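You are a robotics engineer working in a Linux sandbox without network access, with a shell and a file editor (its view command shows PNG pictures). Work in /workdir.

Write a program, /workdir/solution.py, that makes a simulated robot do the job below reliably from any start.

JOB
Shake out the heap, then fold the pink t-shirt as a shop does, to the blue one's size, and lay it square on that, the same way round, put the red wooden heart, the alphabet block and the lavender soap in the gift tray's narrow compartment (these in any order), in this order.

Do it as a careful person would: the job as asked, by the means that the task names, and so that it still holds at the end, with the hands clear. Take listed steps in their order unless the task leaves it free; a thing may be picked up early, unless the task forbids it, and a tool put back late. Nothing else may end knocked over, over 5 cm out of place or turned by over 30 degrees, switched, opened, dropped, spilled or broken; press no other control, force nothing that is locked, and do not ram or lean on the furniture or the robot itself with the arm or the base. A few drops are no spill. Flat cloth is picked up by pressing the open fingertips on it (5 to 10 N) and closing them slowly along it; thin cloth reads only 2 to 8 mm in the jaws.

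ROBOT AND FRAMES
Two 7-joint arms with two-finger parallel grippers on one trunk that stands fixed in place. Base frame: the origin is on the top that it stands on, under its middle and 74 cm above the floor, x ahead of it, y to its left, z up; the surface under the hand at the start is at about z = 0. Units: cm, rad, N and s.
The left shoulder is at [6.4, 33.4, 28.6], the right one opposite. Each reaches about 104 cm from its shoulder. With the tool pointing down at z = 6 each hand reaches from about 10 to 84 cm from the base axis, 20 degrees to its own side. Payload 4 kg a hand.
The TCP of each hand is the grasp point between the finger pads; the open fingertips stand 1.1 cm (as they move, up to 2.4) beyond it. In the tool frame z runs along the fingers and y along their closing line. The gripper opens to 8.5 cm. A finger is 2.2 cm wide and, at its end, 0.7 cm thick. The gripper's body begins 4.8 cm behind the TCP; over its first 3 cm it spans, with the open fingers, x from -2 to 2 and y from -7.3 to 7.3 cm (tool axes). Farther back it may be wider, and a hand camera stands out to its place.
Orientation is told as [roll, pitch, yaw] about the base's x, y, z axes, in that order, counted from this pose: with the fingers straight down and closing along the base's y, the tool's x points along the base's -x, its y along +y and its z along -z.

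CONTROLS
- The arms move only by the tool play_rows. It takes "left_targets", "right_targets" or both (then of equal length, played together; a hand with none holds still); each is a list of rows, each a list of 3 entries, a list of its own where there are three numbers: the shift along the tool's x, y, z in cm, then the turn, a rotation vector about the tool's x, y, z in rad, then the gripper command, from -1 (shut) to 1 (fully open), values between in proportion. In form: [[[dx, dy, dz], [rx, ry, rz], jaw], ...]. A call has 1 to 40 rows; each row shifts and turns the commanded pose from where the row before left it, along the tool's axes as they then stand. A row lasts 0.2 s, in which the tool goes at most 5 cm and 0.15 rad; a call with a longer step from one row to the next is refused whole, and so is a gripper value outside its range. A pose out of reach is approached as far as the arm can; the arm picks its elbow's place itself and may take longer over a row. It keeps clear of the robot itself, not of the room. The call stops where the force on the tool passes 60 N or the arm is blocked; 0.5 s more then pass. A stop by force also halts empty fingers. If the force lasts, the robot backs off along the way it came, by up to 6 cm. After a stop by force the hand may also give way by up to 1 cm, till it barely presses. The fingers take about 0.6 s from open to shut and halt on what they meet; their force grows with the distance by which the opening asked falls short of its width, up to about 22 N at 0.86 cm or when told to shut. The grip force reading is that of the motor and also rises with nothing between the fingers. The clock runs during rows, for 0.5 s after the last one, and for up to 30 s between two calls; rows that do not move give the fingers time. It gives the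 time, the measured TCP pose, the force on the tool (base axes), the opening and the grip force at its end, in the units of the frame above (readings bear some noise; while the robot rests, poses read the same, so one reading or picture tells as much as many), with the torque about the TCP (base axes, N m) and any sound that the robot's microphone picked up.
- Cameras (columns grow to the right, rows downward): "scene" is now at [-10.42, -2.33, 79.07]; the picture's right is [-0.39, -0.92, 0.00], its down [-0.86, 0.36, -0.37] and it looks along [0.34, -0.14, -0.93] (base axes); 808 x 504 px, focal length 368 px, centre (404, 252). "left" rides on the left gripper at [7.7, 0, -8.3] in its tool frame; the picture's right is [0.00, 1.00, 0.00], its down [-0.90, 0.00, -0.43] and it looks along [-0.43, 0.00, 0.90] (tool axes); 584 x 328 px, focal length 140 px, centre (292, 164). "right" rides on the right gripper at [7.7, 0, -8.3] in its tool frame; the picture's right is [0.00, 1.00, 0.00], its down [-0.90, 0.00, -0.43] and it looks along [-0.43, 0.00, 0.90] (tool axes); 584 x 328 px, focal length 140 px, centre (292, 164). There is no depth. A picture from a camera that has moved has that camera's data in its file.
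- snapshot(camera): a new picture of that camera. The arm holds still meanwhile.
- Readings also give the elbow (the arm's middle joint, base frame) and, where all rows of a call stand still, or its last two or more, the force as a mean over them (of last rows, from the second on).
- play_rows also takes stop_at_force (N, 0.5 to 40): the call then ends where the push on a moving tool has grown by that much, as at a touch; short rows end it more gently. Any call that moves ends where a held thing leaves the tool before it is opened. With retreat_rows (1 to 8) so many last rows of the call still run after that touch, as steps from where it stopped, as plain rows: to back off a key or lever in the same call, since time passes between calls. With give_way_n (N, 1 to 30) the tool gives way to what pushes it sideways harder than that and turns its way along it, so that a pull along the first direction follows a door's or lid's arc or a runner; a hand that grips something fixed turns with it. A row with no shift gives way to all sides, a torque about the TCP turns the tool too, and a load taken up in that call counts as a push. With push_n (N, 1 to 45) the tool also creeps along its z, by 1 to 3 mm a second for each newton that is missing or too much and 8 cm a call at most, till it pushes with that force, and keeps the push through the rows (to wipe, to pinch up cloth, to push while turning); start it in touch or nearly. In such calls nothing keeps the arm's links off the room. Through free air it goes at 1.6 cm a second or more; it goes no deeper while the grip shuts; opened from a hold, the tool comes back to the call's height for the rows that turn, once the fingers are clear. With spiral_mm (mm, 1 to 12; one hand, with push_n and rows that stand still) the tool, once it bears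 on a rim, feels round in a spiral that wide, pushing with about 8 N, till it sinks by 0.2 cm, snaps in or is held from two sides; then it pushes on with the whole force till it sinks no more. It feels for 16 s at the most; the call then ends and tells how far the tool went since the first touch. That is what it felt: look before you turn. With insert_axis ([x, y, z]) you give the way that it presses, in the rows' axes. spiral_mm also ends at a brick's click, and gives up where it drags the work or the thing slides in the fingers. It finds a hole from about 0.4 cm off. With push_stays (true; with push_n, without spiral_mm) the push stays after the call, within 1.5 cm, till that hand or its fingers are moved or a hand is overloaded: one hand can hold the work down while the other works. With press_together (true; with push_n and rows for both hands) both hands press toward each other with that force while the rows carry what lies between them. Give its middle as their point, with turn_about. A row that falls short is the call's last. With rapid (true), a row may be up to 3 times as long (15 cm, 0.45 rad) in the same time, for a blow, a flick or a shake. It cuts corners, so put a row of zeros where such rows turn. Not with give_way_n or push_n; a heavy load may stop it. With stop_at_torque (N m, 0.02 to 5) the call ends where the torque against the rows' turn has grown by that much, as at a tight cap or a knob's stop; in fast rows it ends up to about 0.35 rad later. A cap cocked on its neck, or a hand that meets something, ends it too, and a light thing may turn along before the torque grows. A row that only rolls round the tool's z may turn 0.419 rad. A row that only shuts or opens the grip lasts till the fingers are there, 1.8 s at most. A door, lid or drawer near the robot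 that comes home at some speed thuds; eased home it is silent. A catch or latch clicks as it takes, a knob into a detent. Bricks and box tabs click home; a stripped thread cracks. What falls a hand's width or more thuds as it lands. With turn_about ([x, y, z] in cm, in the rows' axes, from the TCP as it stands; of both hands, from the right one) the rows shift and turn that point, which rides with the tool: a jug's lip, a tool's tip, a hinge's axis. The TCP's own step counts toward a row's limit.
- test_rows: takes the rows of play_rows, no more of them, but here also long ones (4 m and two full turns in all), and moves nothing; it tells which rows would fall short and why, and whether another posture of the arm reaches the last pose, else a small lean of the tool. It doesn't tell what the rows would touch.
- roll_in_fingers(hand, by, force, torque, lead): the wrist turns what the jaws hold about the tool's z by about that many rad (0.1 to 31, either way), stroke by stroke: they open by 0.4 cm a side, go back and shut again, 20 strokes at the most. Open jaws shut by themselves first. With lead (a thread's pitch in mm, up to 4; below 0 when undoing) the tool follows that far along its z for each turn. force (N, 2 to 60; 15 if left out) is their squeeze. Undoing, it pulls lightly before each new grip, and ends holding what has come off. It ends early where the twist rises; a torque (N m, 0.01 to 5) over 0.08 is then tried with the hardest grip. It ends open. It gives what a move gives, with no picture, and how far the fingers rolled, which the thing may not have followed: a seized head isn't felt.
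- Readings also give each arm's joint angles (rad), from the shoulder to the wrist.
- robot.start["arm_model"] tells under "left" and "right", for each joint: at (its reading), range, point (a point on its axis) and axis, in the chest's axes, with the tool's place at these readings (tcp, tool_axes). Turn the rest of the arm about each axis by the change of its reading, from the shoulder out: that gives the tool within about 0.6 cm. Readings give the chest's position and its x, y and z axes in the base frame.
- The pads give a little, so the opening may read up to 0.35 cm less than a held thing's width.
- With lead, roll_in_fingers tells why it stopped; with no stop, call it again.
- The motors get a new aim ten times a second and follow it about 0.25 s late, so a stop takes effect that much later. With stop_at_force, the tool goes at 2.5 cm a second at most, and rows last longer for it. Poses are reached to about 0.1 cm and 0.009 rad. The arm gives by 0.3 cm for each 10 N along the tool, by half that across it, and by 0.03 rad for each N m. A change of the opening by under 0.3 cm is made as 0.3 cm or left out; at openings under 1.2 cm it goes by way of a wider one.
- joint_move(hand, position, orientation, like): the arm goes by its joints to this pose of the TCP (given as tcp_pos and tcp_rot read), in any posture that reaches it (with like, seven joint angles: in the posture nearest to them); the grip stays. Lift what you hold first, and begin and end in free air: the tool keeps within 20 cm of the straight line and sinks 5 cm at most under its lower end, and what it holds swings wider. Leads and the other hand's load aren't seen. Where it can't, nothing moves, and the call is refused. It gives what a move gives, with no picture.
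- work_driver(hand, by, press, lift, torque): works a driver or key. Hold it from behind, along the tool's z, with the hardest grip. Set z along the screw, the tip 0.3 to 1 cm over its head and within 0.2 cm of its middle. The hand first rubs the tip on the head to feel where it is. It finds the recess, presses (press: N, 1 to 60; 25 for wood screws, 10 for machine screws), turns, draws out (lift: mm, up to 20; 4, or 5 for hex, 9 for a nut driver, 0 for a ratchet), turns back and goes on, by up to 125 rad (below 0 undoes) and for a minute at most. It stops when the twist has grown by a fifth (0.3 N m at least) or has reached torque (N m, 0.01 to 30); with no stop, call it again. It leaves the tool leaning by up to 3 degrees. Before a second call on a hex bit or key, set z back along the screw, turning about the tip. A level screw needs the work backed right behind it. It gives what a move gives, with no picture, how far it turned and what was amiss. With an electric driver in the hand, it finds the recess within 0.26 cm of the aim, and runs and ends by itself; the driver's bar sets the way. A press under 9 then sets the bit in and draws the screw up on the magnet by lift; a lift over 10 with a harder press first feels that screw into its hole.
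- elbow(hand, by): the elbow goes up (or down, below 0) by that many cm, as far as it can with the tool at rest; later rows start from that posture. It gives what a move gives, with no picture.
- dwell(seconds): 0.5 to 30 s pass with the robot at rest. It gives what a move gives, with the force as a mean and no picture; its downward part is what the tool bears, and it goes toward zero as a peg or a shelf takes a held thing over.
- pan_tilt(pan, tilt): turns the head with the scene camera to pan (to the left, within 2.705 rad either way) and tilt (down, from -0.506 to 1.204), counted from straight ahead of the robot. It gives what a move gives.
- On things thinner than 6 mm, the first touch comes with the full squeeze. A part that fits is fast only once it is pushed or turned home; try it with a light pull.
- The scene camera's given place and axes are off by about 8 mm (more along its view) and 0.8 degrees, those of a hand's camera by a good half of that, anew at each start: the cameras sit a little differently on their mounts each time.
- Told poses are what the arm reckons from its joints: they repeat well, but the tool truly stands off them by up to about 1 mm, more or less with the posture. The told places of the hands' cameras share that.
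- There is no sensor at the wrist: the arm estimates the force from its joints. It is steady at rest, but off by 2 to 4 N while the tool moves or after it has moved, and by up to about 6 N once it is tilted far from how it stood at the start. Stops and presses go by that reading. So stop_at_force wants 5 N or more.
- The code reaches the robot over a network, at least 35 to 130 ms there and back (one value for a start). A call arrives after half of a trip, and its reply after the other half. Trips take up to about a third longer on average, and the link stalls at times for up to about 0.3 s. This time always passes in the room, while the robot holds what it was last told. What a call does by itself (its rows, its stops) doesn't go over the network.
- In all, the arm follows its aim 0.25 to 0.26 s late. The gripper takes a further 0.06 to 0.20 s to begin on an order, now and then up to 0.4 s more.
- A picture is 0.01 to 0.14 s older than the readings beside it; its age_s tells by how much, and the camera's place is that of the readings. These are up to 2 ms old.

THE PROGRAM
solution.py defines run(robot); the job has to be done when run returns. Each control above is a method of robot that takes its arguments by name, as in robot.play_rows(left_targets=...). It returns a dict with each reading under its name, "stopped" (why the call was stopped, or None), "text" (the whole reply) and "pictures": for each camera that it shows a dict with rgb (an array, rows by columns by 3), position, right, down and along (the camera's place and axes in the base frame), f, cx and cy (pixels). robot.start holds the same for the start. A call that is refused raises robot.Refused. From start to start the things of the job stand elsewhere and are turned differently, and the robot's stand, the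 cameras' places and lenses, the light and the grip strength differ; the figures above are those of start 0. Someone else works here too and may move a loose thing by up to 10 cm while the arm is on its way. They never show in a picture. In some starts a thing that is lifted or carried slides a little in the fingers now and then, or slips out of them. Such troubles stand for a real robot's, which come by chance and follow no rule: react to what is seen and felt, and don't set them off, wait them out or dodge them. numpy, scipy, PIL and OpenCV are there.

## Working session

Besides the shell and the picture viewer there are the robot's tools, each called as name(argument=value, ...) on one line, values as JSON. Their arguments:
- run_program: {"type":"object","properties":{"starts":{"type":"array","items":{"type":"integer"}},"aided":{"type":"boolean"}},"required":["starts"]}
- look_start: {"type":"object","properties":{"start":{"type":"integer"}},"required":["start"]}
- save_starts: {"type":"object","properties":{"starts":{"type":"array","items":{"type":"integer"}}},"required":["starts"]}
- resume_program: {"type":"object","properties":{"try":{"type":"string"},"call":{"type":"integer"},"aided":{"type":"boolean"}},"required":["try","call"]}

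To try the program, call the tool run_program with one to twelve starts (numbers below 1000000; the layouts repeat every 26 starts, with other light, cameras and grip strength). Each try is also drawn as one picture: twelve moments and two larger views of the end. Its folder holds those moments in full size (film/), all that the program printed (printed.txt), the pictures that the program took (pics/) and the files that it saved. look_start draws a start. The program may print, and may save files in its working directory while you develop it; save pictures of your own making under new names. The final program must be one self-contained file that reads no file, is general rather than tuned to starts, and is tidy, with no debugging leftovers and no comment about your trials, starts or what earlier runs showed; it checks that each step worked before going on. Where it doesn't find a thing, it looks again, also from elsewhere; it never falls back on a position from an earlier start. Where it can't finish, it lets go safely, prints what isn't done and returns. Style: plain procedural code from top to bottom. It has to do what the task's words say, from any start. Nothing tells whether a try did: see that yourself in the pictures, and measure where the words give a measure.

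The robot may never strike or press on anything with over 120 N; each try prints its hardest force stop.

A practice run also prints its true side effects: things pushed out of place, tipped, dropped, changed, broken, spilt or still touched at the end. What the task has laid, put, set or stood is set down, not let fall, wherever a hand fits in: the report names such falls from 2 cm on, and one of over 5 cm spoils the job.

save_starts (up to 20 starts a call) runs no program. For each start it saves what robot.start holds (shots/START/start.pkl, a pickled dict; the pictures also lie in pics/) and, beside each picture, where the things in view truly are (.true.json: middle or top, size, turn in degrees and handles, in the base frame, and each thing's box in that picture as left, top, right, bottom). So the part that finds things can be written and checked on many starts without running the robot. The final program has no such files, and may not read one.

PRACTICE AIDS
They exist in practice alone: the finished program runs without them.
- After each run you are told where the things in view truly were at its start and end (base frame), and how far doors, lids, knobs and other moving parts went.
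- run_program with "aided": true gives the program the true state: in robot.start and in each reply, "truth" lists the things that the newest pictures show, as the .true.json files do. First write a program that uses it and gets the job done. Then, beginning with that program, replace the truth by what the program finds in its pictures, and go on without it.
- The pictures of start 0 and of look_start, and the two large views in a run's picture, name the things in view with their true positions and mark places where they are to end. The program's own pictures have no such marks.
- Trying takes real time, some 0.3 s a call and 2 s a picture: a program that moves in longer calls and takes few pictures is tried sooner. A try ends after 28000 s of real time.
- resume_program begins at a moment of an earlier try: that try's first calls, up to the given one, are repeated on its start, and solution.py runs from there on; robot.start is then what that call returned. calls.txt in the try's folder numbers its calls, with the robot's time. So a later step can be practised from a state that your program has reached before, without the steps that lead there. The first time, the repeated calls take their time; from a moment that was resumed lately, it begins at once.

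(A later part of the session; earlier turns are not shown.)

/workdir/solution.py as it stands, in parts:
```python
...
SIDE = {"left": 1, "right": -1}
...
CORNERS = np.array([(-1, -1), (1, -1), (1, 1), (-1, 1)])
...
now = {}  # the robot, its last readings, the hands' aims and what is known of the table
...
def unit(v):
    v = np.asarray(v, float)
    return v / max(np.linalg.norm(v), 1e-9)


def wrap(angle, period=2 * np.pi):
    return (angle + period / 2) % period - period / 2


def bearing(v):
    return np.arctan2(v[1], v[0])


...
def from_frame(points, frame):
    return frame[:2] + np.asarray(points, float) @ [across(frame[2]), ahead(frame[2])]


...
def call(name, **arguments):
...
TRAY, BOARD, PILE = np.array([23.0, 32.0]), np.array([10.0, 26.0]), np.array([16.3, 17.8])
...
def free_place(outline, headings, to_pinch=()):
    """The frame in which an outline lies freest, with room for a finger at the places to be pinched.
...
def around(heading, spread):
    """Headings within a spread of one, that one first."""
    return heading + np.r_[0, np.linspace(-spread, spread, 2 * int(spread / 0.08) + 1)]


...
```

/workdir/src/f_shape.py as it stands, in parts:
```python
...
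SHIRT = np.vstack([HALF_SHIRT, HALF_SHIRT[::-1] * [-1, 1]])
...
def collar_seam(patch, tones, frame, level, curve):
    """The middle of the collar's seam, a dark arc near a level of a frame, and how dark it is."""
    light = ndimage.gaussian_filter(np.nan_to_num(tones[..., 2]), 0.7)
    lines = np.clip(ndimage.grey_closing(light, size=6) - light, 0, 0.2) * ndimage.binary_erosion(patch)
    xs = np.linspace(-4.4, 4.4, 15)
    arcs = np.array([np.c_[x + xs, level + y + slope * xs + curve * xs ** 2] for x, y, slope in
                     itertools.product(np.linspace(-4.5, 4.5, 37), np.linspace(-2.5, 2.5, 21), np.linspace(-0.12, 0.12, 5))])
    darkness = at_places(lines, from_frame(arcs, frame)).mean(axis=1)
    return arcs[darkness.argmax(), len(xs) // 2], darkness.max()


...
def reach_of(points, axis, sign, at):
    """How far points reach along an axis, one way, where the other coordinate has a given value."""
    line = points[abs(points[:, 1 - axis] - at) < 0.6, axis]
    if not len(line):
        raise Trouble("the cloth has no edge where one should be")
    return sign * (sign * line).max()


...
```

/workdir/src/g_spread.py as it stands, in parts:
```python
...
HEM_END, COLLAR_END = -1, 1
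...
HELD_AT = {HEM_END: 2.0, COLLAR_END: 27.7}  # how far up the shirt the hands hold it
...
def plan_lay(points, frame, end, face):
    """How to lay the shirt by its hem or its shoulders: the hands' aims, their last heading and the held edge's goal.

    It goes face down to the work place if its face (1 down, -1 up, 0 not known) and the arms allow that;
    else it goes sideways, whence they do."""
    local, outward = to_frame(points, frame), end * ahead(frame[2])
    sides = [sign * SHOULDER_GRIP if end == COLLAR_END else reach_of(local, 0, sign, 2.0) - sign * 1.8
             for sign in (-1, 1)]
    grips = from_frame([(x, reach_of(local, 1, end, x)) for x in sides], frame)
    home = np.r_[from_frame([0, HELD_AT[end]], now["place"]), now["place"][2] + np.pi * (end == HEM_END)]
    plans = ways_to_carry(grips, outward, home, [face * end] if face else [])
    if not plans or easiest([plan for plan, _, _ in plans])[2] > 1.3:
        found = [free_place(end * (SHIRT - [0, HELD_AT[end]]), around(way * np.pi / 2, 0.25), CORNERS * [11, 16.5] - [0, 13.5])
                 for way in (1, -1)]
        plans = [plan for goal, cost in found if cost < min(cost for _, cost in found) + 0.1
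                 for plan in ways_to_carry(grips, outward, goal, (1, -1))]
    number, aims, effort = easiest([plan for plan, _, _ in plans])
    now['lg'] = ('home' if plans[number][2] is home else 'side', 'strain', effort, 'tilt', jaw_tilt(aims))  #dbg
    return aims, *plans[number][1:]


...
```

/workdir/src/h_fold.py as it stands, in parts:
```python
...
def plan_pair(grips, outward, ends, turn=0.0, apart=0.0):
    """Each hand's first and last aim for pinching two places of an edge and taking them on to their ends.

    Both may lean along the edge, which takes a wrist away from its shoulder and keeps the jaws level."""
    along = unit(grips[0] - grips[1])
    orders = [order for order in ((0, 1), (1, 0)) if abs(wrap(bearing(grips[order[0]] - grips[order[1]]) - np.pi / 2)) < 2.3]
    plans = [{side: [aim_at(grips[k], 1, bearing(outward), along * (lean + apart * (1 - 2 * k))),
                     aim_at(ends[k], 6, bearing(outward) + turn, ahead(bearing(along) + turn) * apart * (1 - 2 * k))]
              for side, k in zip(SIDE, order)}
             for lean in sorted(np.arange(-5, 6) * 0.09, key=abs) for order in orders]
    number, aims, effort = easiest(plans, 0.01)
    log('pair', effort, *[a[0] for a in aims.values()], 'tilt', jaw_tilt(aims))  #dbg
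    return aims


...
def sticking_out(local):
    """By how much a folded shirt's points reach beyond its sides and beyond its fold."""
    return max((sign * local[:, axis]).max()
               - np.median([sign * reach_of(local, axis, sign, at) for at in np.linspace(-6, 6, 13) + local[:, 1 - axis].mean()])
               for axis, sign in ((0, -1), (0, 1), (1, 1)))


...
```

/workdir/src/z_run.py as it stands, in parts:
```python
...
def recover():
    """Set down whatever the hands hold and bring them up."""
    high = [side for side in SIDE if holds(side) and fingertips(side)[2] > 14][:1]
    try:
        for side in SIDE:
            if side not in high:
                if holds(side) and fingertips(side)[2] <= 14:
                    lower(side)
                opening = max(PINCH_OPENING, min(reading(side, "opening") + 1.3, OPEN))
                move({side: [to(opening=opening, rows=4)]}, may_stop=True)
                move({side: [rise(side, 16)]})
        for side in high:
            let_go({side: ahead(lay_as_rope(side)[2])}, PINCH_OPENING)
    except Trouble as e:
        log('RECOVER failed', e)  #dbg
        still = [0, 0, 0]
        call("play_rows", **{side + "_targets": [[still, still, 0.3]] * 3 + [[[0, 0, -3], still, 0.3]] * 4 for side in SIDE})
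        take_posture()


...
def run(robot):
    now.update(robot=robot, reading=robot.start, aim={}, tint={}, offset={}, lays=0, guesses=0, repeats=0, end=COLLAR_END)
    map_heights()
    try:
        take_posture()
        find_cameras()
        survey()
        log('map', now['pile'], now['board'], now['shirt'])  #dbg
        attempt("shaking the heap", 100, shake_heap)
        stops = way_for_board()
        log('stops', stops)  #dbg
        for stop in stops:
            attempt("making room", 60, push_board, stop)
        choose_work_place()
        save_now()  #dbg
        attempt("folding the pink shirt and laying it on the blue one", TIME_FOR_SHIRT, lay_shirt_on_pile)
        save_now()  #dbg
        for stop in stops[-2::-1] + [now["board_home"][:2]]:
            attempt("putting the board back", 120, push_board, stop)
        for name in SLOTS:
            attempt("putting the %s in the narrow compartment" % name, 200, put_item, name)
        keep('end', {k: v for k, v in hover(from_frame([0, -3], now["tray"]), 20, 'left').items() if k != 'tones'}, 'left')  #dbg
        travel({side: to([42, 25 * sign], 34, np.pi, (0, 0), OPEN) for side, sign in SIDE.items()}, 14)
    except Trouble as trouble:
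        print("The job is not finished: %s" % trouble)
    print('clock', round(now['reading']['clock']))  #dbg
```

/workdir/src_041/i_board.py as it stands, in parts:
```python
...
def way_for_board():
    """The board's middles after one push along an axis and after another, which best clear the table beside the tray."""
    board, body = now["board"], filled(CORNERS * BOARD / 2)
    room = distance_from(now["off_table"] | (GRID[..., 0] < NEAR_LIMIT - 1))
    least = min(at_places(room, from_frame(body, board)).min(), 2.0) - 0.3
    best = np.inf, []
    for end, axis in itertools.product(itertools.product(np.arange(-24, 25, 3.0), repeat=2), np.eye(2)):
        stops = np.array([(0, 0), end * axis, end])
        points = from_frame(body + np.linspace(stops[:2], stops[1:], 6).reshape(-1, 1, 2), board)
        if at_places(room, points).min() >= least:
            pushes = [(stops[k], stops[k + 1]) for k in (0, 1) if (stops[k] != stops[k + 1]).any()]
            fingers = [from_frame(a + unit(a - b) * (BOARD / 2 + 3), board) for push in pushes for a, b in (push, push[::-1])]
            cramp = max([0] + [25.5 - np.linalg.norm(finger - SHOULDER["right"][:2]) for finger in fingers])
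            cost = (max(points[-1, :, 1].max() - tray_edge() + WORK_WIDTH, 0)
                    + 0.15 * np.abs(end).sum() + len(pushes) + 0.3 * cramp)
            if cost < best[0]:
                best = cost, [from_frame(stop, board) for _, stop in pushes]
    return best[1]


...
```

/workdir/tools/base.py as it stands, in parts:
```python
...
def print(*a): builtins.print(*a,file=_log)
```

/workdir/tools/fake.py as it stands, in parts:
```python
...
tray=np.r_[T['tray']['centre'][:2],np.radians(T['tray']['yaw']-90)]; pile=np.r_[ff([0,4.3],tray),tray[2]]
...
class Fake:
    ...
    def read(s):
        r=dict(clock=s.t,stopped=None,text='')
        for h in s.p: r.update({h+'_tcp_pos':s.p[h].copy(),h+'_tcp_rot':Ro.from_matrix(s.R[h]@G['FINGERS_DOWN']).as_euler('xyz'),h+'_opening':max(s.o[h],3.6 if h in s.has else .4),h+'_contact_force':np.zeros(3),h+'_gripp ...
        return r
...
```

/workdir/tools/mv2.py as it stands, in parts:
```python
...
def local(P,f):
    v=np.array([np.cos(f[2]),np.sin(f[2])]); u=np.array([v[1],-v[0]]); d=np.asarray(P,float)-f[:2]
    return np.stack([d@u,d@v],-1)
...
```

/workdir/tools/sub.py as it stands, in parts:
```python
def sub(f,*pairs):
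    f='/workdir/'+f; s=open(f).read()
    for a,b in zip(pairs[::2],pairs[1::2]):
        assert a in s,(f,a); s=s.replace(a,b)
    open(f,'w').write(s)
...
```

```bash
cd /workdir; cat > /tmp/e.py <<'EOF'
exec(open('/workdir/tools/sub.py').read())
sub('src/f_shape.py','''    arcs = np.array([np.c_[x + xs, level + y + slope * xs + curve * xs ** 2] for x, y, slope in
                     itertools.product(np.linspace(-4.5, 4.5, 37), np.linspace(-2.5, 2.5, 21), np.linspace(-0.12, 0.12, 5))])
''','''    shifts = itertools.product(np.linspace(-4.5, 4.5, 37), np.linspace(-2.5, 2.5, 21), np.linspace(-0.12, 0.12, 5))
    arcs = np.array([np.c_[x + xs, level + y + slope * xs + curve * xs ** 2] for x, y, slope in shifts])
''')
sub('src/g_spread.py','''        found = [free_place(end * (SHIRT - [0, HELD_AT[end]]), around(way * np.pi / 2, 0.25), CORNERS * [11, 16.5] - [0, 13.5])
                 for way in (1, -1)]
''','''        outline, to_pinch = end * (SHIRT - [0, HELD_AT[end]]), CORNERS * [11, 16.5] - [0, 13.5]
        found = [free_place(outline, around(way * np.pi / 2, 0.25), to_pinch) for way in (1, -1)]
''')
sub('src/h_fold.py','''    orders = [order for order in ((0, 1), (1, 0)) if abs(wrap(bearing(grips[order[0]] - grips[order[1]]) - np.pi / 2)) < 2.3]
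''','''    orders = [(left, right) for left, right in ((0, 1), (1, 0))
              if abs(wrap(bearing(grips[left] - grips[right]) - np.pi / 2)) < 2.3]
''','''    return max((sign * local[:, axis]).max()
               - np.median([sign * reach_of(local, axis, sign, at) for at in np.linspace(-6, 6, 13) + local[:, 1 - axis].mean()])
''','''    lines = local.mean(0) + np.linspace(-6, 6, 13)[:, None]
    return max((sign * local[:, axis]).max()
               - np.median([sign * reach_of(local, axis, sign, at) for at in lines[:, 1 - axis]])
''')
sub('src/i_board.py','''"""The board's middles after one push along an axis and after another, which best clear the table beside the tray."""''',
'''"""The board's middles after each of up to two pushes along its axes that best clear the table beside the tray."""''',
'''            fingers = [from_frame(a + unit(a - b) * (BOARD / 2 + 3), board) for push in pushes for a, b in (push, push[::-1])]
''','''            fingers = [from_frame(a + unit(a - b) * (BOARD / 2 + 3), board)
                       for push in pushes for a, b in (push, push[::-1])]
''')
sub('src/z_run.py','''        call("play_rows", **{side + "_targets": [[still, still, 0.3]] * 3 + [[[0, 0, -3], still, 0.3]] * 4 for side in SIDE})
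''','''        open_and_back_off = [[still, still, 0.3]] * 3 + [[[0, 0, -3], still, 0.3]] * 4
        call("play_rows", left_targets=open_and_back_off, right_targets=open_and_back_off)
''','''    now.update(robot=robot, reading=robot.start, aim={}, tint={}, offset={}, lays=0, guesses=0, repeats=0, end=COLLAR_END)
''','''    now.update(robot=robot, reading=robot.start, aim={}, tint={}, offset={},
               lays=0, guesses=0, repeats=0, end=COLLAR_END)
''')
EOF
python3 /tmp/e.py; python3 tools/chk.py 042:131:213 042:135:192 | cut -c1-160; tools/build.sh; bash tools/fk.sh 0 15; python3 tools/final.py; sed -n '/^def recover/,$p' solution.py; cat tools/fake.py | head -60
```

```text
042:131:213 STACKED beyond [-0.2 -0.5 -0.3  0.6] fill 0.91 out 0.4 print 8.06 collar [0.2 5.3] 0.09 pleats 0.0 ok
042:135:192 STACKED beyond [-0.8  1.9  0.3 -0.6] fill 0.83 out 0.27 print 5.12 collar [-2.5  5.3] 0.07 pleats 0.0 does not lie squa
1600 solution.py
0 place [ 20.4 -15.    0. ] 0.0| 0.06 (0.,0.) (0.,0.) t 0.0| 0.07 (0.,0.) (0.,0.) t 0.0| 0.45 (0.,0.5) (0.,0.4) t 0.0| 0.17 (0.,0.1) (0.,-0.1) t 0.0|clock 381|
15 place [20.4 18.   0. ] 0.01| 0.08 (0.,0.) (0.,0.) t 0.0| 0.17 (0.1,0.) (0.1,0.) t 0.03| 0.67 (0.,-0.4) (0.,-0.5) t 0.07| 0.47 (0.,0.1) (0.,-0.1) t 0.0|clock 357|
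unused top set()
undefined set()
1516 lines
def recover():
    """Set down whatever the hands hold and bring them up."""
    high = [side for side in SIDE if holds(side) and fingertips(side)[2] > 14][:1]
    try:
        for side in SIDE:
            if side not in high:
                if holds(side) and fingertips(side)[2] <= 14:
                    lower(side)
                opening = max(PINCH_OPENING, min(reading(side, "opening") + 1.3, OPEN))
                move({side: [to(opening=opening, rows=4)]}, may_stop=True)
                move({side: [rise(side, 16)]})
        for side in high:
            let_go({side: ahead(lay_as_rope(side)[2])}, PINCH_OPENING)
    except Trouble:
        still = [0, 0, 0]
        open_and_back_off = [[still, still, 0.3]] * 3 + [[[0, 0, -3], still, 0.3]] * 4
        call("play_rows", left_targets=open_and_back_off, right_targets=open_and_back_off)
        take_posture()


def attempt(what, seconds, step, *arguments):
    """Do a step, and again after each failure, till it works or its time is up."""
    now.update(deadline=clock() + seconds, failures=0)
    while True:
        try:
            return step(*arguments)
        except Trouble as trouble:
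            now["failures"] += 1
            recover()
            if clock() > now["deadline"]:
                return print("Not done: %s (%s)" % (what, trouble))


def run(robot):
    now.update(robot=robot, reading=robot.start, aim={}, tint={}, offset={},
               lays=0, guesses=0, repeats=0, end=COLLAR_END)
    map_heights()
    try:
        take_posture()
        find_cameras()
        survey()
        attempt("shaking the heap", 100, shake_heap)
        stops = way_for_board()
        for stop in stops:
            attempt("making room", 60, push_board, stop)
        choose_work_place()
        attempt("folding the pink shirt and laying it on the blue one", TIME_FOR_SHIRT, lay_shirt_on_pile)
        for stop in stops[-2::-1] + [now["board_home"][:2]]:
            attempt("putting the board back", 120, push_board, stop)
        for name in SLOTS:
            attempt("putting the %s in the narrow compartment" % name, 200, put_item, name)
        travel({side: to([42, 25 * sign], 34, np.pi, (0, 0), OPEN) for side, sign in SIDE.items()}, 14)
    except Trouble as trouble:
        print("The job is not finished: %s" % trouble)
# dry run of solution.py on a kinematic stand-in, to catch coding errors before a real try: fake.py layout
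import sys,pickle,glob,os,numpy as np,cv2
from scipy.spatial.transform import Rotation as Ro
os.chdir('/workdir'); exec(open('tools/layouts.py').read()); S=int(sys.argv[1]); T=things(S)
os.makedirs(f'/tmp/fk{S}',exist_ok=True); os.chdir(f'/tmp/fk{S}'); G={}; exec(open('/workdir/solution.py').read(),G)
G['keep']=lambda tag,*a: open("s%03d_%s.pkl"%(G['now']['n'],tag),'w').close()
ff=G['from_frame']; C=G['CORNERS']; SH=G['SHIRT']
tray=np.r_[T['tray']['centre'][:2],np.radians(T['tray']['yaw']-90)]; pile=np.r_[ff([0,4.3],tray),tray[2]]
b=T['small green board']; W=dict(board=np.r_[b['centre'][:2],np.radians(b['yaw']-90)])
W['pink']=np.array(T['pink baby t-shirt']['centre'][:2])+C*8; W['pz']=3
for n,k in (('heart',7.7),('block',0),('soap',-7.7)): W[n]=np.r_[ff([0,k],W['board']),W['board'][2],.8]
def after(name,f):
    g=G[name]
    def h(*a,**k):
        r=g(*a,**k); f(r,*a); return r
    G[name]=h
def setp(P,z=.7): W['pink']=P; W['pz']=z
after('lay_as_rope',lambda r,*a:setp(ff([(-6,-4),(6,-4),(6,20),(2,30),(-2,30),(-6,20)],r)))
def laid(r,frame,length):
    if length<26: setp(ff([(-12.8,-21),(12.8,-21),(12.8,-3),(19,-2),(19,2),(-19,2),(-19,-2),(-12.8,-3)],frame))
    elif length<28: setp(ff(SH-[0,27],frame))
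    else: setp(ff([0,2]-SH,frame))
after('lay_down',laid)
after('fold_side',lambda r,p,f,s:(W.update(f=f),setp(ff(np.c_[np.clip(SH[:,0],-30 if s>0 else -7.8,7.8),SH[:,1]],f))))
after('fold_over',lambda r,*a:len(a)>4 and setp(ff(C*[7.8,8.6]+[0,24],W['f']),1.5))
after('stack',lambda r,*a:setp(ff(C*[7.8,8.6],pile),6))
class Fake:
    class Refused(Exception): pass
    def __init__(s):
        s.p={'left':np.array([45.,20,37]),'right':np.array([40.,-40,34])}; s.R={h:G['FINGERS_DOWN'].copy() for h in s.p}; s.o={h:8.5 for h in s.p}; s.t=0; s.has={}; s.start=s.read()
    def read(s):
        r=dict(clock=s.t,stopped=None,text='')
        for h in s.p: r.update({h+'_tcp_pos':s.p[h].copy(),h+'_tcp_rot':Ro.from_matrix(s.R[h]@G['FINGERS_DOWN']).as_euler('xyz'),h+'_opening':max(s.o[h],3.6 if h in s.has else .4),h+'_contact_force':np.zeros(3),h+'_gripper_force':10,h+'_elbow':np.zeros(3),h+'_joint angles':np.zeros(7)})
        return r
    def joint_move(s,hand,position,orientation,like): s.p[hand]=np.array(position); s.R[hand]=Ro.from_euler('xyz',orientation).as_matrix()@G['FINGERS_DOWN']; return s.read()
    def play_rows(s,**k):
        for h in s.p:
            rows=k.get(h+'_targets',[]); assert len(rows)<=40
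            for d,r,j in rows:
                assert np.linalg.norm(d)<=(15 if k.get('rapid') else 5) and np.linalg.norm(r)<=.15+.3*bool(k.get('rapid')),(d,r)
                v=s.R[h]@d; s.p[h]=s.p[h]+v; s.R[h]=s.R[h]@Ro.from_rotvec(r).as_matrix(); s.o[h]=(j+1)*4.25; tip=s.p[h]+2.4*s.R[h][:,2]
                if tip[2]<1.2 and abs(s.o[h]-3)<.1 and (abs(G['to_frame'](tip[:2],W['board']))<[6.1,14.1]).all() and v[:2]@(W['board'][:2]-tip[:2])>0:
                    for n in ('board','heart','block','soap'): W[n][:2]+=v[:2]
                if s.o[h]>3.7: s.has.pop(h,0)
                for n in ('heart','block','soap'):
                    if s.o[h]==0 and tip[2]<2 and np.linalg.norm(tip[:2]-W[n][:2])<1.5: s.has[h]=n
                if h in s.has: W[s.has[h]][[0,1,3]]=tip
        s.t+=.5+.2*max(len(k.get(h+'_targets',[])) for h in s.p); return s.read()
    def dwell(s,**k): return s.read()
    def snapshot(s,camera):
        r=s.read(); R=s.R[camera]; p=dict(position=s.p[camera]+R@[7.7,0,-8.3],right=R@[0,1,0],down=R@[-.9,0,-.43],along=R@[-.43,0,.9],f=140,cx=292,cy=164)
        im=np.full((328*3,584*3,3),(90,50,20),np.uint8)
        def poly(P,z,m,t,l=0):
            P=np.vstack([np.linspace(a,b,12) for a,b in zip(P,np.roll(P,-1,0))]); u,v=G['project'](p,np.c_[P,np.full(len(P),z)]); t+=.3
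            cv2.fillPoly(im,[np.int32(np.c_[u*3+1,v*3+1].clip(-9000,9000))],(np.exp([(m+t)/2,0,(m-t)/2])*150*np.exp(l)-4).clip(0,255).tolist())
        poly(np.array([(5,-72),(54.5,-72),(54.5,85),(5,85)]),0,0,0)
        poly(ff(C*[11.5,16],tray),2.6,0,0,.25); poly(ff(C*[11,3.7]+[0,-11.8],tray),2.6,0,0); poly(ff(C*[11,11.5]+[0,4],tray),2.6,0,0)
        poly(ff(C*[8.15,8.9],pile),4.2,.05,-.5); poly(ff(C*[5,13],W['board']),.8,-.3,-.3,-.5)
        poly(ff(C*[2.3,2],W['heart']),W['heart'][3]+1.2,.9,.6,-.3); poly(ff(C*[2.5,1.8],W['soap']),W['soap'][3]+1.5,.3,-.4)
        poly(ff(C*1.8,W['block']),W['block'][3]+3.4,0,.1,.3); poly(ff(C*.5,W['block']),W['block'][3]+3.4,0,-.3,-.7)
```

```bash
cd /workdir; cat > /tmp/e.py <<'EOF'
exec(open('/workdir/tools/sub.py').read())
sub('src/z_run.py','''                return print("Not done: %s (%s)" % (what, trouble))
''','''                print("Not done: %s (%s)" % (what, trouble))
                return
''','''            return step(*arguments)
''','''            step(*arguments)
            return
''')
EOF
python3 /tmp/e.py; python3 tools/final.py; grep -n -i -E "dbg|log\(|pickle|open\(|truth|trial|start [0-9]" solution.py; cp solution.py solution_final1.py; cp -r src src_final1; ls runs/042_start131/film runs/042_start131/pics | head -30; cat runs/042_start131/pics/$(ls runs/042_start131/pics | grep json | tail -1) | cut -c1-400
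```

```text
unused top set()
undefined set()
1518 lines
377:    red, green, blue = np.log(rgb).transpose(2, 0, 1)
378:    picture["tones"] = np.dstack([red + blue - 2 * green, red - blue, np.log(rgb.mean(2))])
runs/042_start131/film:
00_0s.png
01_29s.png
02_57s.png
03_82s.png
04_111s.png
05_140s.png
06_178s.png
07_223s.png
08_285s.png
09_359s.png
10_448s.png
11_553s.png

runs/042_start131/pics:
000_left.json
000_left.png
000_right.json
000_right.png
000_scene.json
000_scene.png
007_left.json
007_left.png
008_right.json
008_right.png
010_left.json
010_left.png
011_right.json
011_right.png
013_left.json
{"position": [48.5, 37.04, 30.67], "right": [-0.0005, -1.0, -0.0004], "down": [-0.9032, 0.0003, 0.4293], "along": [-0.4293, 0.0006, -0.9032], "f": 139.6, "cx": 292.0, "cy": 164.0, "age_s": 0.049}
```

run_program(starts=[208,209,210,211,212,213,214,215,216,217,218,219])

```text
start 208: the program ran to its end; ended at 540 s after 291 calls; force stops 0; side effects: none; picture: runs/043_start208/film.png
truly, at the start (base frame, cm): pink baby t-shirt middle [16.9, -55.7, 3.4], its own corners (two of the hem, then the upper outer ends) [[21.4, -51.5, 0.2], [18.5, -53.4, 0.2], [8.5, -51.1, 0.6], [21.1, -64.6, 0.1]], the middle of its top edge [9.2, -60.6, 0.8], 23% lying open; red wooden heart middle [50.1, -32.4, 1.7], turned 88.0 degrees; gift tray's narrow compartment top [23.6, 22.1, 0.5], turned 91.0 degrees; alphabet block middle [42.4, -32.2, 2.6], turned 94.0 degrees; lavender soap middle [34.8, -32.0, 1.9], turned 83.0 degrees; small green board middle [42.4, -32.2, 0.4], turned 88.0 degrees; folded blue baby t-shirt middle [39.7, 22.5, 3.5], turned 92.0 degrees; folded yellow baby t-shirt middle [39.1, 22.5, 1.5], turned 91.0 degrees
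truly, at the end (base frame, cm): pink baby t-shirt middle [40.4, 22.6, 5.9], its own corners (two of the hem, then the upper outer ends) [[32.9, 18.8, 5.6], [32.6, 26.9, 5.2], [38.6, 17.7, 5.6], [39.1, 24.8, 6.4]], the middle of its top edge [31.5, 23.0, 5.0], 28% lying open; red wooden heart middle [23.9, 15.4, 1.4], turned 3.0 degrees; gift tray's narrow compartment top [23.6, 22.1, 0.5], turned 91.0 degrees; alphabet block middle [23.0, 28.2, 2.3], turned 92.0 degrees; lavender soap middle [23.7, 21.8, 1.6], turned 2.0 degrees; folded blue baby t-shirt middle [39.7, 22.5, 3.5], turned 92.0 degrees; folded yellow baby t-shirt middle [39.1, 22.5, 1.5], turned 91.0 degrees; white gift tray middle [35.4, 22.3, 1.3], turned 91.0 degrees; small green board middle [42.2, -32.6, 0.4], turned 89.0 degrees

start 209: the program ran to its end; ended at 2682 s after 1499 calls; force stops 0; side effects: none; picture: runs/043_start209/film.png
truly, at the start (base frame, cm): pink baby t-shirt middle [29.6, 0.7, 3.4], its own corners (two of the hem, then the upper outer ends) [[25.7, 5.5, 0.2], [27.4, 2.4, 0.2], [24.5, -7.3, 0.6], [38.6, 4.4, 0.1]], the middle of its top edge [33.9, -7.3, 0.8], 23% lying open; red wooden heart middle [37.5, -19.0, 1.7], turned 86.0 degrees; gift tray's narrow compartment top [17.6, 36.6, 0.5], turned 94.0 degrees; alphabet block middle [29.8, -18.4, 2.6], turned 92.0 degrees; lavender soap middle [22.2, -17.9, 1.9], turned 81.0 degrees; small green board middle [29.8, -18.4, 0.4], turned 86.0 degrees
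truly, at the end (base frame, cm): pink baby t-shirt middle [25.0, 6.3, 1.1], its own corners (two of the hem, then the upper outer ends) [[28.1, -10.0, 0.2], [29.1, -5.6, 0.2], [21.9, 17.7, 2.0], [34.6, 6.8, 0.1]], the middle of its top edge [24.7, 16.4, 2.9], 42% lying open; red wooden heart middle [18.1, 30.3, 1.4], turned 4.0 degrees; gift tray's narrow compartment top [17.6, 36.6, 0.5], turned 94.0 degrees; alphabet block middle [17.4, 43.1, 2.3], turned -86.0 degrees; lavender soap middle [17.6, 36.8, 1.6], turned 174.0 degrees; folded blue baby t-shirt middle [33.7, 37.8, 3.5], turned 94.0 degrees; folded yellow baby t-shirt middle [33.1, 37.6, 1.5], turned 93.0 degrees; small green board middle [29.9, -18.4, 0.4], turned 86.0 degrees; white gift tray middle [29.4, 37.4, 1.3], turned 94.0 degrees
Not done: folding the pink shirt and laying it on the blue one (time ran out before the shirt lay flat)

start 210: the program ran to its end; ended at 519 s after 259 calls; force stops 0; side effects: none; picture: runs/043_start210/film.png
truly, at the start (base frame, cm): pink baby t-shirt middle [28.6, -57.6, 3.4], its own corners (two of the hem, then the upper outer ends) [[34.3, -55.6, 0.2], [30.9, -56.2, 0.2], [22.6, -50.2, 0.6], [29.0, -67.5, 0.1]], the middle of its top edge [19.6, -59.1, 0.8], 23% lying open; red wooden heart middle [19.4, -37.3, 1.7], turned -84.0 degrees; gift tray's narrow compartment top [27.0, 14.0, 0.5], turned 104.0 degrees; alphabet block middle [27.1, -36.6, 2.6], turned -78.0 degrees; lavender soap middle [34.7, -35.8, 1.9], turned -89.0 degrees; small green board middle [27.1, -36.6, 0.4], turned -84.0 degrees; folded blue baby t-shirt middle [42.6, 18.0, 3.5], turned 104.0 degrees; folded yellow baby t-shirt middle [42.1,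 17.3, 1.5], turned 103.0 degrees; white gift tray middle [38.5, 16.8, 1.3], turned 104.0 degrees
truly, at the end (base frame, cm): pink baby t-shirt middle [43.0, 17.9, 5.7], its own corners (two of the hem, then the upper outer ends) [[35.8, 10.3, 5.0], [35.5, 19.8, 7.2], [39.9, 14.4, 5.3], [40.8, 22.1, 5.8]], the middle of its top edge [35.4, 15.4, 5.7], 27% lying open; red wooden heart middle [29.2, 8.1, 1.4], turned 20.0 degrees; gift tray's narrow compartment top [27.0, 14.0, 0.5], turned 104.0 degrees; alphabet block middle [25.4, 20.1, 2.3], turned 13.0 degrees; lavender soap middle [27.2, 14.1, 1.6], turned 14.0 degrees; folded blue baby t-shirt middle [42.6, 18.0, 3.5], turned 104.0 degrees; folded yellow baby t-shirt middle [42.1, 17.3, 1.5], turned 103.0 degrees; white gift tray middle [38.5, 16.8, 1.3], turned 104.0 degrees; small green board middle [27.3, -36.5, 0.4], turned -84.0 degrees

start 211: the program ran to its end; ended at 482 s after 240 calls; force stops 0; side effects: none; picture: runs/043_start211/film.png
truly, at the start (base frame, cm): pink baby t-shirt middle [30.0, -42.6, 3.4], its own corners (two of the hem, then the upper outer ends) [[33.2, -37.4, 0.2], [31.0, -40.0, 0.2], [20.7, -40.5, 0.6], [36.5, -50.0, 0.1]], the middle of its top edge [23.9, -49.4, 0.8], 23% lying open; red wooden heart middle [32.8, -21.0, 1.7], turned -91.0 degrees; gift tray's narrow compartment top [24.2, 34.3, 0.5], turned 110.0 degrees; alphabet block middle [40.5, -21.2, 2.6], turned -85.0 degrees; lavender soap middle [48.1, -21.3, 1.9], turned -96.0 degrees; small green board middle [40.5, -21.2, 0.4], turned -91.0 degrees
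truly, at the end (base frame, cm): pink baby t-shirt middle [41.0, 40.4, 5.7], its own corners (two of the hem, then the upper outer ends) [[34.4, 34.5, 5.3], [30.3, 42.1, 5.6], [38.7, 36.1, 5.7], [37.2, 43.0, 6.2]], the middle of its top edge [33.8, 36.2, 5.3], 28% lying open; red wooden heart middle [26.6, 28.4, 1.4], turned -161.0 degrees; gift tray's narrow compartment top [24.2, 34.3, 0.5], turned 110.0 degrees; alphabet block middle [21.9, 40.0, 2.3], turned -70.0 degrees; lavender soap middle [24.3, 34.4, 1.6], turned -159.0 degrees; folded blue baby t-shirt middle [39.4, 39.9, 3.5], turned 110.0 degrees; small green board middle [40.4, -21.2, 0.4], turned -91.0 degrees; folded yellow baby t-shirt middle [38.9, 39.3, 1.5], turned 109.0 degrees; white gift tray middle [35.3, 38.3, 1.3], turned 110.0 degrees

start 212: the program ran to its end; ended at 485 s after 249 calls; force stops 0; side effects: none; picture: runs/043_start212/film.png
truly, at the start (base frame, cm): pink baby t-shirt middle [18.7, -47.9, 3.4], its own corners (two of the hem, then the upper outer ends) [[23.8, -44.4, 0.2], [20.7, -45.9, 0.2], [11.2, -42.0, 0.6], [21.5, -57.3, 0.1]], the middle of its top edge [10.4, -51.5, 0.8], 23% lying open; red wooden heart middle [30.0, -33.1, 1.7], turned -15.0 degrees; gift tray's narrow compartment top [27.2, 39.5, 0.5], turned 80.0 degrees; alphabet block middle [32.0, -25.6, 2.6], turned -9.0 degrees; lavender soap middle [33.9, -18.2, 1.9], turned -20.0 degrees
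truly, at the end (base frame, cm): pink baby t-shirt middle [44.3, 36.6, 6.1], its own corners (two of the hem, then the upper outer ends) [[34.5, 34.2, 5.5], [37.2, 41.7, 5.0], [43.7, 38.6, 6.7], [42.8, 40.6, 8.0]], the middle of its top edge [36.0, 37.4, 5.5], 26% lying open; red wooden heart middle [26.1, 33.0, 1.4], turned -13.0 degrees; gift tray's narrow compartment top [27.3, 39.5, 0.5], turned 80.0 degrees; alphabet block middle [28.4, 45.9, 2.3], turned 80.0 degrees; lavender soap middle [27.6, 39.6, 1.6], turned -10.0 degrees; folded blue baby t-shirt middle [43.2, 37.0, 3.5], turned 81.0 degrees; folded yellow baby t-shirt middle [42.8, 37.8, 1.5], turned 80.0 degrees; small green board middle [32.5, -25.8, 0.4], turned -15.0 degrees; white gift tray middle [38.9, 37.5, 1.3], turned 80.0 degrees

start 213: the program ran to its end; ended at 474 s after 243 calls; force stops 0; side effects: none; picture: runs/043_start213/film.png
truly, at the start (base frame, cm): pink baby t-shirt middle [36.3, 6.5, 3.0], its own corners (two of the hem, then the upper outer ends) [[37.8, 3.7, 0.1], [31.5, 1.2, 0.2], [28.6, 3.1, 0.1], [42.5, 11.8, 0.2]], the middle of its top edge [32.7, 5.3, 3.4], 22% lying open; red wooden heart middle [29.0, -21.1, 1.7], turned -84.0 degrees; gift tray's narrow compartment top [21.9, 39.2, 0.5], turned 107.0 degrees; alphabet block middle [36.7, -20.3, 2.6], turned -78.0 degrees; lavender soap middle [44.2, -19.5, 1.9], turned -89.0 degrees; small green board middle [36.7, -20.3, 0.4], turned -84.0 degrees
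truly, at the end (base frame, cm): pink baby t-shirt middle [39.2, 43.8, 5.9], its own corners (two of the hem, then the upper outer ends) [[33.6, 37.5, 7.0], [30.0, 44.3, 5.9], [40.2, 39.2, 5.7], [36.8, 45.3, 6.6]], the middle of its top edge [31.3, 41.4, 6.0], 26% lying open; red wooden heart middle [23.9, 33.1, 1.4], turned -158.0 degrees; gift tray's narrow compartment top [21.9, 39.2, 0.5], turned 107.0 degrees; alphabet block middle [20.3, 45.3, 2.3], turned 17.0 degrees; lavender soap middle [22.1, 39.1, 1.6], turned -162.0 degrees; small green board middle [36.8, -20.4, 0.4], turned -84.0 degrees; folded blue baby t-shirt middle [37.3, 44.2, 3.5], turned 108.0 degrees; folded yellow baby t-shirt middle [36.8, 43.5, 1.5], turned 107.0 degrees; white gift tray middle [33.2, 42.7, 1.3], turned 107.0 degrees

start 214: the program ran to its end; ended at 494 s after 258 calls; force stops 0; side effects: none; picture: runs/043_start214/film.png
truly, at the start (base frame, cm): pink baby t-shirt middle [16.3, -46.7, 3.4], its own corners (two of the hem, then the upper outer ends) [[20.5, -42.3, 0.2], [17.8, -44.3, 0.2], [7.6, -42.7, 0.6], [21.2, -55.3, 0.1]], the middle of its top edge [9.0, -52.1, 0.8], 23% lying open; red wooden heart middle [43.0, -26.1, 1.7], turned -161.0 degrees; gift tray's narrow compartment top [22.8, 32.6, 0.5], turned 98.0 degrees; alphabet block middle [45.5, -33.5, 2.6], turned -155.0 degrees; lavender soap middle [48.0, -40.6, 1.9], turned -166.0 degrees; small green board middle [45.5, -33.5, 0.4], turned -161.0 degrees
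truly, at the end (base frame, cm): pink baby t-shirt middle [39.5, 35.0, 5.8], its own corners (two of the hem, then the upper outer ends) [[31.5, 32.2, 5.5], [30.4, 38.7, 5.5], [39.5, 32.5, 5.9], [37.2, 38.0, 6.4]], the middle of its top edge [31.0, 33.9, 5.5], 27% lying open; red wooden heart middle [23.7, 26.7, 1.4], turned -153.0 degrees; gift tray's narrow compartment top [22.8, 32.6, 0.5], turned 98.0 degrees; alphabet block middle [21.8, 38.8, 2.3], turned -172.0 degrees; lavender soap middle [22.9, 32.7, 1.6], turned -172.0 degrees; folded blue baby t-shirt middle [38.8, 35.0, 3.5], turned 98.0 degrees; folded yellow baby t-shirt middle [38.2, 34.4, 1.5], turned 98.0 degrees; small green board middle [45.7, -33.4, 0.4], turned -161.0 degrees; white gift tray middle [34.5, 34.2, 1.3], turned 98.0 degrees

start 215: the program ran to its end; ended at 746 s after 406 calls; force stops 0; side effects: gift tray was pushed out of place; picture: runs/043_start215/film.png
truly, at the start (base frame, cm): pink baby t-shirt middle [36.3, 6.6, 3.0], its own corners (two of the hem, then the upper outer ends) [[37.8, 3.7, 0.1], [31.5, 1.2, 0.2], [28.6, 3.1, 0.1], [42.5, 11.8, 0.2]], the middle of its top edge [32.7, 5.3, 3.4], 22% lying open; red wooden heart middle [43.1, -27.9, 1.7], turned -25.0 degrees; gift tray's narrow compartment top [21.1, 40.6, 0.5], turned 91.0 degrees; alphabet block middle [46.3, -20.9, 2.6], turned -19.0 degrees; lavender soap middle [49.4, -14.0, 1.9], turned -30.0 degrees; small green board middle [46.3, -20.9, 0.4], turned -25.0 degrees
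truly, at the end (base frame, cm): pink baby t-shirt middle [39.6, 56.4, 6.0], its own corners (two of the hem, then the upper outer ends) [[30.9, 52.5, 6.4], [31.4, 59.1, 6.2], [37.3, 51.4, 5.8], [37.7, 59.9, 6.4]], the middle of its top edge [31.3, 55.6, 7.2], 26% lying open; red wooden heart middle [23.7, 49.3, 3.0], turned 50.0 degrees; gift tray's narrow compartment top [21.6, 56.0, 0.6], turned 92.0 degrees; alphabet block middle [20.6, 46.7, 2.3], turned 2.0 degrees; lavender soap middle [21.2, 55.9, 1.7], turned 2.0 degrees; small green board middle [46.3, -20.8, 0.4], turned -24.0 degrees

start 216: the program ran to its end; ended at 531 s after 277 calls; force stops 0; side effects: none; picture: runs/043_start216/film.png
truly, at the start (base frame, cm): pink baby t-shirt middle [19.3, -21.9, 3.4], its own corners (two of the hem, then the upper outer ends) [[24.2, -18.2, 0.2], [21.1, -19.8, 0.2], [11.4, -16.4, 0.6], [22.6, -31.1, 0.1]], the middle of its top edge [11.1, -25.9, 0.8], 24% lying open; red wooden heart middle [47.0, -15.8, 1.7], turned 19.0 degrees; gift tray's narrow compartment top [26.7, 53.0, 0.5], turned 82.0 degrees; alphabet block middle [44.4, -8.4, 2.6], turned 25.0 degrees; lavender soap middle [41.9, -1.3, 1.9], turned 14.0 degrees; small green board middle [44.4, -8.4, 0.4], turned 19.0 degrees
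truly, at the end (base frame, cm): pink baby t-shirt middle [44.1, 50.1, 5.9], its own corners (two of the hem, then the upper outer ends) [[35.9, 48.6, 5.4], [36.0, 55.9, 5.3], [41.6, 46.2, 6.5], [41.3, 54.0, 6.2]], the middle of its top edge [35.7, 50.5, 5.4], 27% lying open; red wooden heart middle [25.9, 46.5, 1.4], turned 11.0 degrees; gift tray's narrow compartment top [26.7, 53.0, 0.5], turned 82.0 degrees; alphabet block middle [27.6, 59.4, 2.3], turned 82.0 degrees; lavender soap middle [26.6, 53.1, 1.6], turned -8.0 degrees; small green board middle [44.5, -8.8, 0.4], turned 19.0 degrees; folded blue baby t-shirt middle [42.7, 51.0, 3.5], turned 82.0 degrees; folded yellow baby t-shirt middle [42.3, 51.6, 1.5], turned 82.0 degrees; white gift tray middle [38.4, 51.4, 1.3], turned 82.0 degrees

start 217: the program ran to its end; ended at 674 s after 352 calls; force stops 0; side effects: none; picture: runs/043_start217/film.png
truly, at the start (base frame, cm): pink baby t-shirt middle [29.9, -36.5, 3.4], its own corners (two of the hem, then the upper outer ends) [[35.2, -33.4, 0.2], [31.9, -34.7, 0.2], [22.7, -30.3, 0.6], [32.1, -46.1, 0.1]], the middle of its top edge [21.3, -39.7, 0.8], 24% lying open; red wooden heart middle [31.7, -20.8, 1.7], turned 21.0 degrees; gift tray's narrow compartment top [25.1, 42.2, 0.5], turned 77.0 degrees; alphabet block middle [28.9, -13.6, 2.6], turned 27.0 degrees; lavender soap middle [26.2, -6.5, 1.9], turned 16.0 degrees; small green board middle [28.9, -13.6, 0.4], turned 21.0 degrees
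truly, at the end (base frame, cm): pink baby t-shirt middle [42.1, 39.0, 5.9], its own corners (two of the hem, then the upper outer ends) [[33.1, 37.1, 5.6], [35.8, 45.1, 6.0], [38.9, 36.4, 5.8], [39.9, 44.1, 6.8]], the middle of its top edge [33.9, 43.4, 6.2], 28% lying open; red wooden heart middle [23.5, 35.6, 1.4], turned 16.0 degrees; gift tray's narrow compartment top [25.1, 42.2, 0.5], turned 77.0 degrees; alphabet block middle [26.7, 48.5, 2.3], turned 76.0 degrees; lavender soap middle [25.1, 42.3, 1.6], turned -13.0 degrees; folded blue baby t-shirt middle [40.8, 38.6, 3.5], turned 77.0 degrees; folded yellow baby t-shirt middle [40.4, 39.5, 1.5], turned 76.0 degrees; white gift tray middle [36.6, 39.4, 1.3], turned 77.0 degrees; small green board middle [29.2, -13.6, 0.4], turned 21.0 degrees

start 218: the program ran to its end; ended at 551 s after 292 calls; force stops 0; side effects: none; picture: runs/043_start218/film.png
truly, at the start (base frame, cm): pink baby t-shirt middle [28.3, -46.7, 3.4], its own corners (two of the hem, then the upper outer ends) [[33.6, -43.7, 0.2], [30.4, -44.9, 0.2], [21.2, -40.3, 0.6], [30.4, -56.4, 0.1]], the middle of its top edge [19.7, -49.7, 0.8], 23% lying open; red wooden heart middle [33.8, -18.1, 1.7], turned 138.0 degrees; gift tray's narrow compartment top [22.1, 30.0, 0.5], turned 81.0 degrees; alphabet block middle [28.6, -23.8, 2.6], turned 144.0 degrees; lavender soap middle [23.5, -29.5, 1.9], turned 133.0 degrees; small green board middle [28.6, -23.8, 0.4], turned 138.0 degrees
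truly, at the end (base frame, cm): pink baby t-shirt middle [38.6, 28.0, 6.1], its own corners (two of the hem, then the upper outer ends) [[30.1, 25.0, 5.4], [34.0, 33.7, 6.2], [34.5, 26.0, 6.3], [38.1, 30.7, 7.4]], the middle of its top edge [31.3, 29.5, 4.8], 27% lying open; red wooden heart middle [21.3, 23.1, 1.4], turned 38.0 degrees; gift tray's narrow compartment top [22.1, 30.0, 0.5], turned 81.0 degrees; alphabet block middle [22.8, 36.2, 2.3], turned 82.0 degrees; lavender soap middle [22.2, 30.0, 1.6], turned 170.0 degrees; folded blue baby t-shirt middle [38.0, 27.7, 3.5], turned 81.0 degrees; folded yellow baby t-shirt middle [37.6, 28.4, 1.5], turned 81.0 degrees; white gift tray middle [33.7, 28.2, 1.3], turned 81.0 degrees; small green board middle [28.6, -24.0, 0.4], turned 138.0 degrees

start 219: the program ran to its end; ended at 548 s after 277 calls; force stops 0; side effects: none; picture: runs/043_start219/film.png
truly, at the start (base frame, cm): pink baby t-shirt middle [16.2, -46.0, 3.4], its own corners (two of the hem, then the upper outer ends) [[21.7, -43.3, 0.2], [18.4, -44.3, 0.2], [9.4, -39.3, 0.6], [17.9, -55.7, 0.1]], the middle of its top edge [7.5, -48.6, 0.8], 23% lying open; red wooden heart middle [40.5, -30.6, 1.7], turned -33.0 degrees; gift tray's narrow compartment top [27.5, 38.9, 0.5], turned 85.0 degrees; alphabet block middle [44.8, -24.1, 2.6], turned -27.0 degrees; lavender soap middle [48.9, -17.8, 1.9], turned -38.0 degrees; small green board middle [44.8, -24.1, 0.4], turned -33.0 degrees
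truly, at the end (base frame, cm): pink baby t-shirt middle [43.7, 37.7, 6.1], its own corners (two of the hem, then the upper outer ends) [[34.7, 31.8, 4.9], [37.5, 40.2, 5.6], [40.4, 32.1, 6.4], [41.4, 41.2, 6.7]], the middle of its top edge [35.9, 39.5, 4.7], 26% lying open; red wooden heart middle [26.8, 32.2, 1.4], turned -39.0 degrees; gift tray's narrow compartment top [27.5, 38.9, 0.5], turned 85.0 degrees; alphabet block middle [28.0, 45.1, 2.3], turned -5.0 degrees; lavender soap middle [27.8, 38.7, 1.6], turned -5.0 degrees; folded blue baby t-shirt middle [43.6, 37.6, 3.5], turned 85.0 degrees; small green board middle [44.8, -24.4, 0.4], turned -34.0 degrees; folded yellow baby t-shirt middle [43.2, 38.1, 1.5], turned 84.0 degrees; white gift tray middle [39.3, 37.8, 1.3], turned 85.0 degrees
```

```bash
cd /workdir; ls runs/043_start209/pics/*.png | wc -l; ls runs/043_start209/pics | grep png | tr '\n' ' ' | sed 's/.png//g; s/_left/L/g; s/_right/R/g' | cut -c1-2500; echo; head -5 runs/043_start209/calls.txt; ls runs/043_start215/pics | grep png | tr '\n' ' ' | sed 's/.png//g; s/_left/L/g; s/_right/R/g'; ls runs/043_start215 runs/043_start215/film
```

```text
310
000L 000R 000_scene 007L 008R 010L 011R 014L 015R 017L 018R 021L 030R 034R 040R 051R 053L 057R 066L 067L 071L 073L 093R 095R 098L 1008R 1010L 1013R 1020L 1021L 1024L 1026L 1044R 1046L 1049R 1056L 1057L 1060L 1062L 1079R 107R 1081L 1085R 108R 1092L 1093L 1096L 1098L 1116R 1118L 1121R 1128L 1129L 112R 1132L 1134L 114R 1152R 1154L 1157R 1164L 1165L 1168L 1170L 1187R 1189L 1192R 1199L 1200L 1204L 1206L 1223R 1225L 1228R 1235L 1236L 1239L 1241L 1258R 1260L 1264R 1271L 1272L 1275L 1277L 1295R 1297L 1300R 1307L 1308L 1311L 1313L 1331R 1333L 1336R 1343L 1344L 1347L 1349L 134R 1367R 1369L 1372R 1379L 137R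 1380L 1383L 1385L 1403R 1405L 1408R 140R 1415L 1416L 1419L 1421L 1436R 1438L 1441R 1448L 1449L 1452L 1454L 1469R 1471L 1475R 1482L 1483L 1486L 1488L 148L 149L 1509R 1517R 1519R 1521L 1525L 1535L 1537R 1539L 153L 1544L 1554L 1556R 1558R 155L 1562R 1572L 175R 177R 180R 188L 189L 193L 195L 213R 215L 218R 226L 227L 230L 232L 251R 253R 256R 264L 265L 268L 270L 289R 291L 295R 302L 303L 306L 309L 327R 329R 332R 339L 340L 344L 346L 362R 364R 367R 374L 375L 379L 381L 398R 401R 404R 411L 412L 415L 417L 436R 438R 441R 449L 450L 453L 455L 472R 474R 477R 484L 485L 488L 491L 507R 510R 518L 521L 524L 528L 535R 539R 542R 546R 553L 554L 557L 559L 578R 580L 583R 590L 591L 595L 597L 614R 616L 619L 627R 628R 631R 633R 651R 653L 656R 664L 665L 668L 672L 679R 682R 685R 690R 697L 698L 701L 703L 723R 725L 728R 735L 736L 739L 741L 759R 762L 765R 772L 773L 776L 778L 795R 797L 801R 808L 809L 812L 814L 831R 833R 836R 844L 845L 848L 850L 866R 868L 871R 878L 879L 882L 884L 901R 903L 906R 913L 914L 917L 919L 938R 940L 943R 950L 951L 954L 956L 973R 975L 978R 986L 987L 990L 992L 

1 7.3 s joint_move
2 15.0 s joint_move
3 15.8 s play_rows
4 16.5 s play_rows
5 16.6 s snapshot
000L 000R 000_scene 007L 008R 010L 011R 013L 015R 017L 018R 020L 030R 034R 039R 050R 052L 056R 065L 066L 070L 073L 092L 096R 104L 105L 109L 111L 130L 132L 133R 154L 156L 159R 167L 168L 172L 174L 194L 196L 198L 199R 220L 222L 223R 240L 242L 244L 245R 261L 263L 264R 272L 274L 275R 282L 285L 286R 293L 295L 298L 299R 308L 311R 319R 321R 323L 328L 339R 341L 346L 358R 360R 363R 365L 367L 369R 373R 384L 386R 388R 390R 395L 406R 408R 410R 413L 415L 417L 421L 431L 433R 436L 440L 455L runs/043_start215:
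calls.txt
film
film.png
pics
printed.txt
solution.py

runs/043_start215/film:
00_0s.png
01_26s.png
02_67s.png
03_92s.png
04_138s.png
05_175s.png
06_247s.png
07_309s.png
08_429s.png
09_535s.png
10_705s.png
11_746s.png
```

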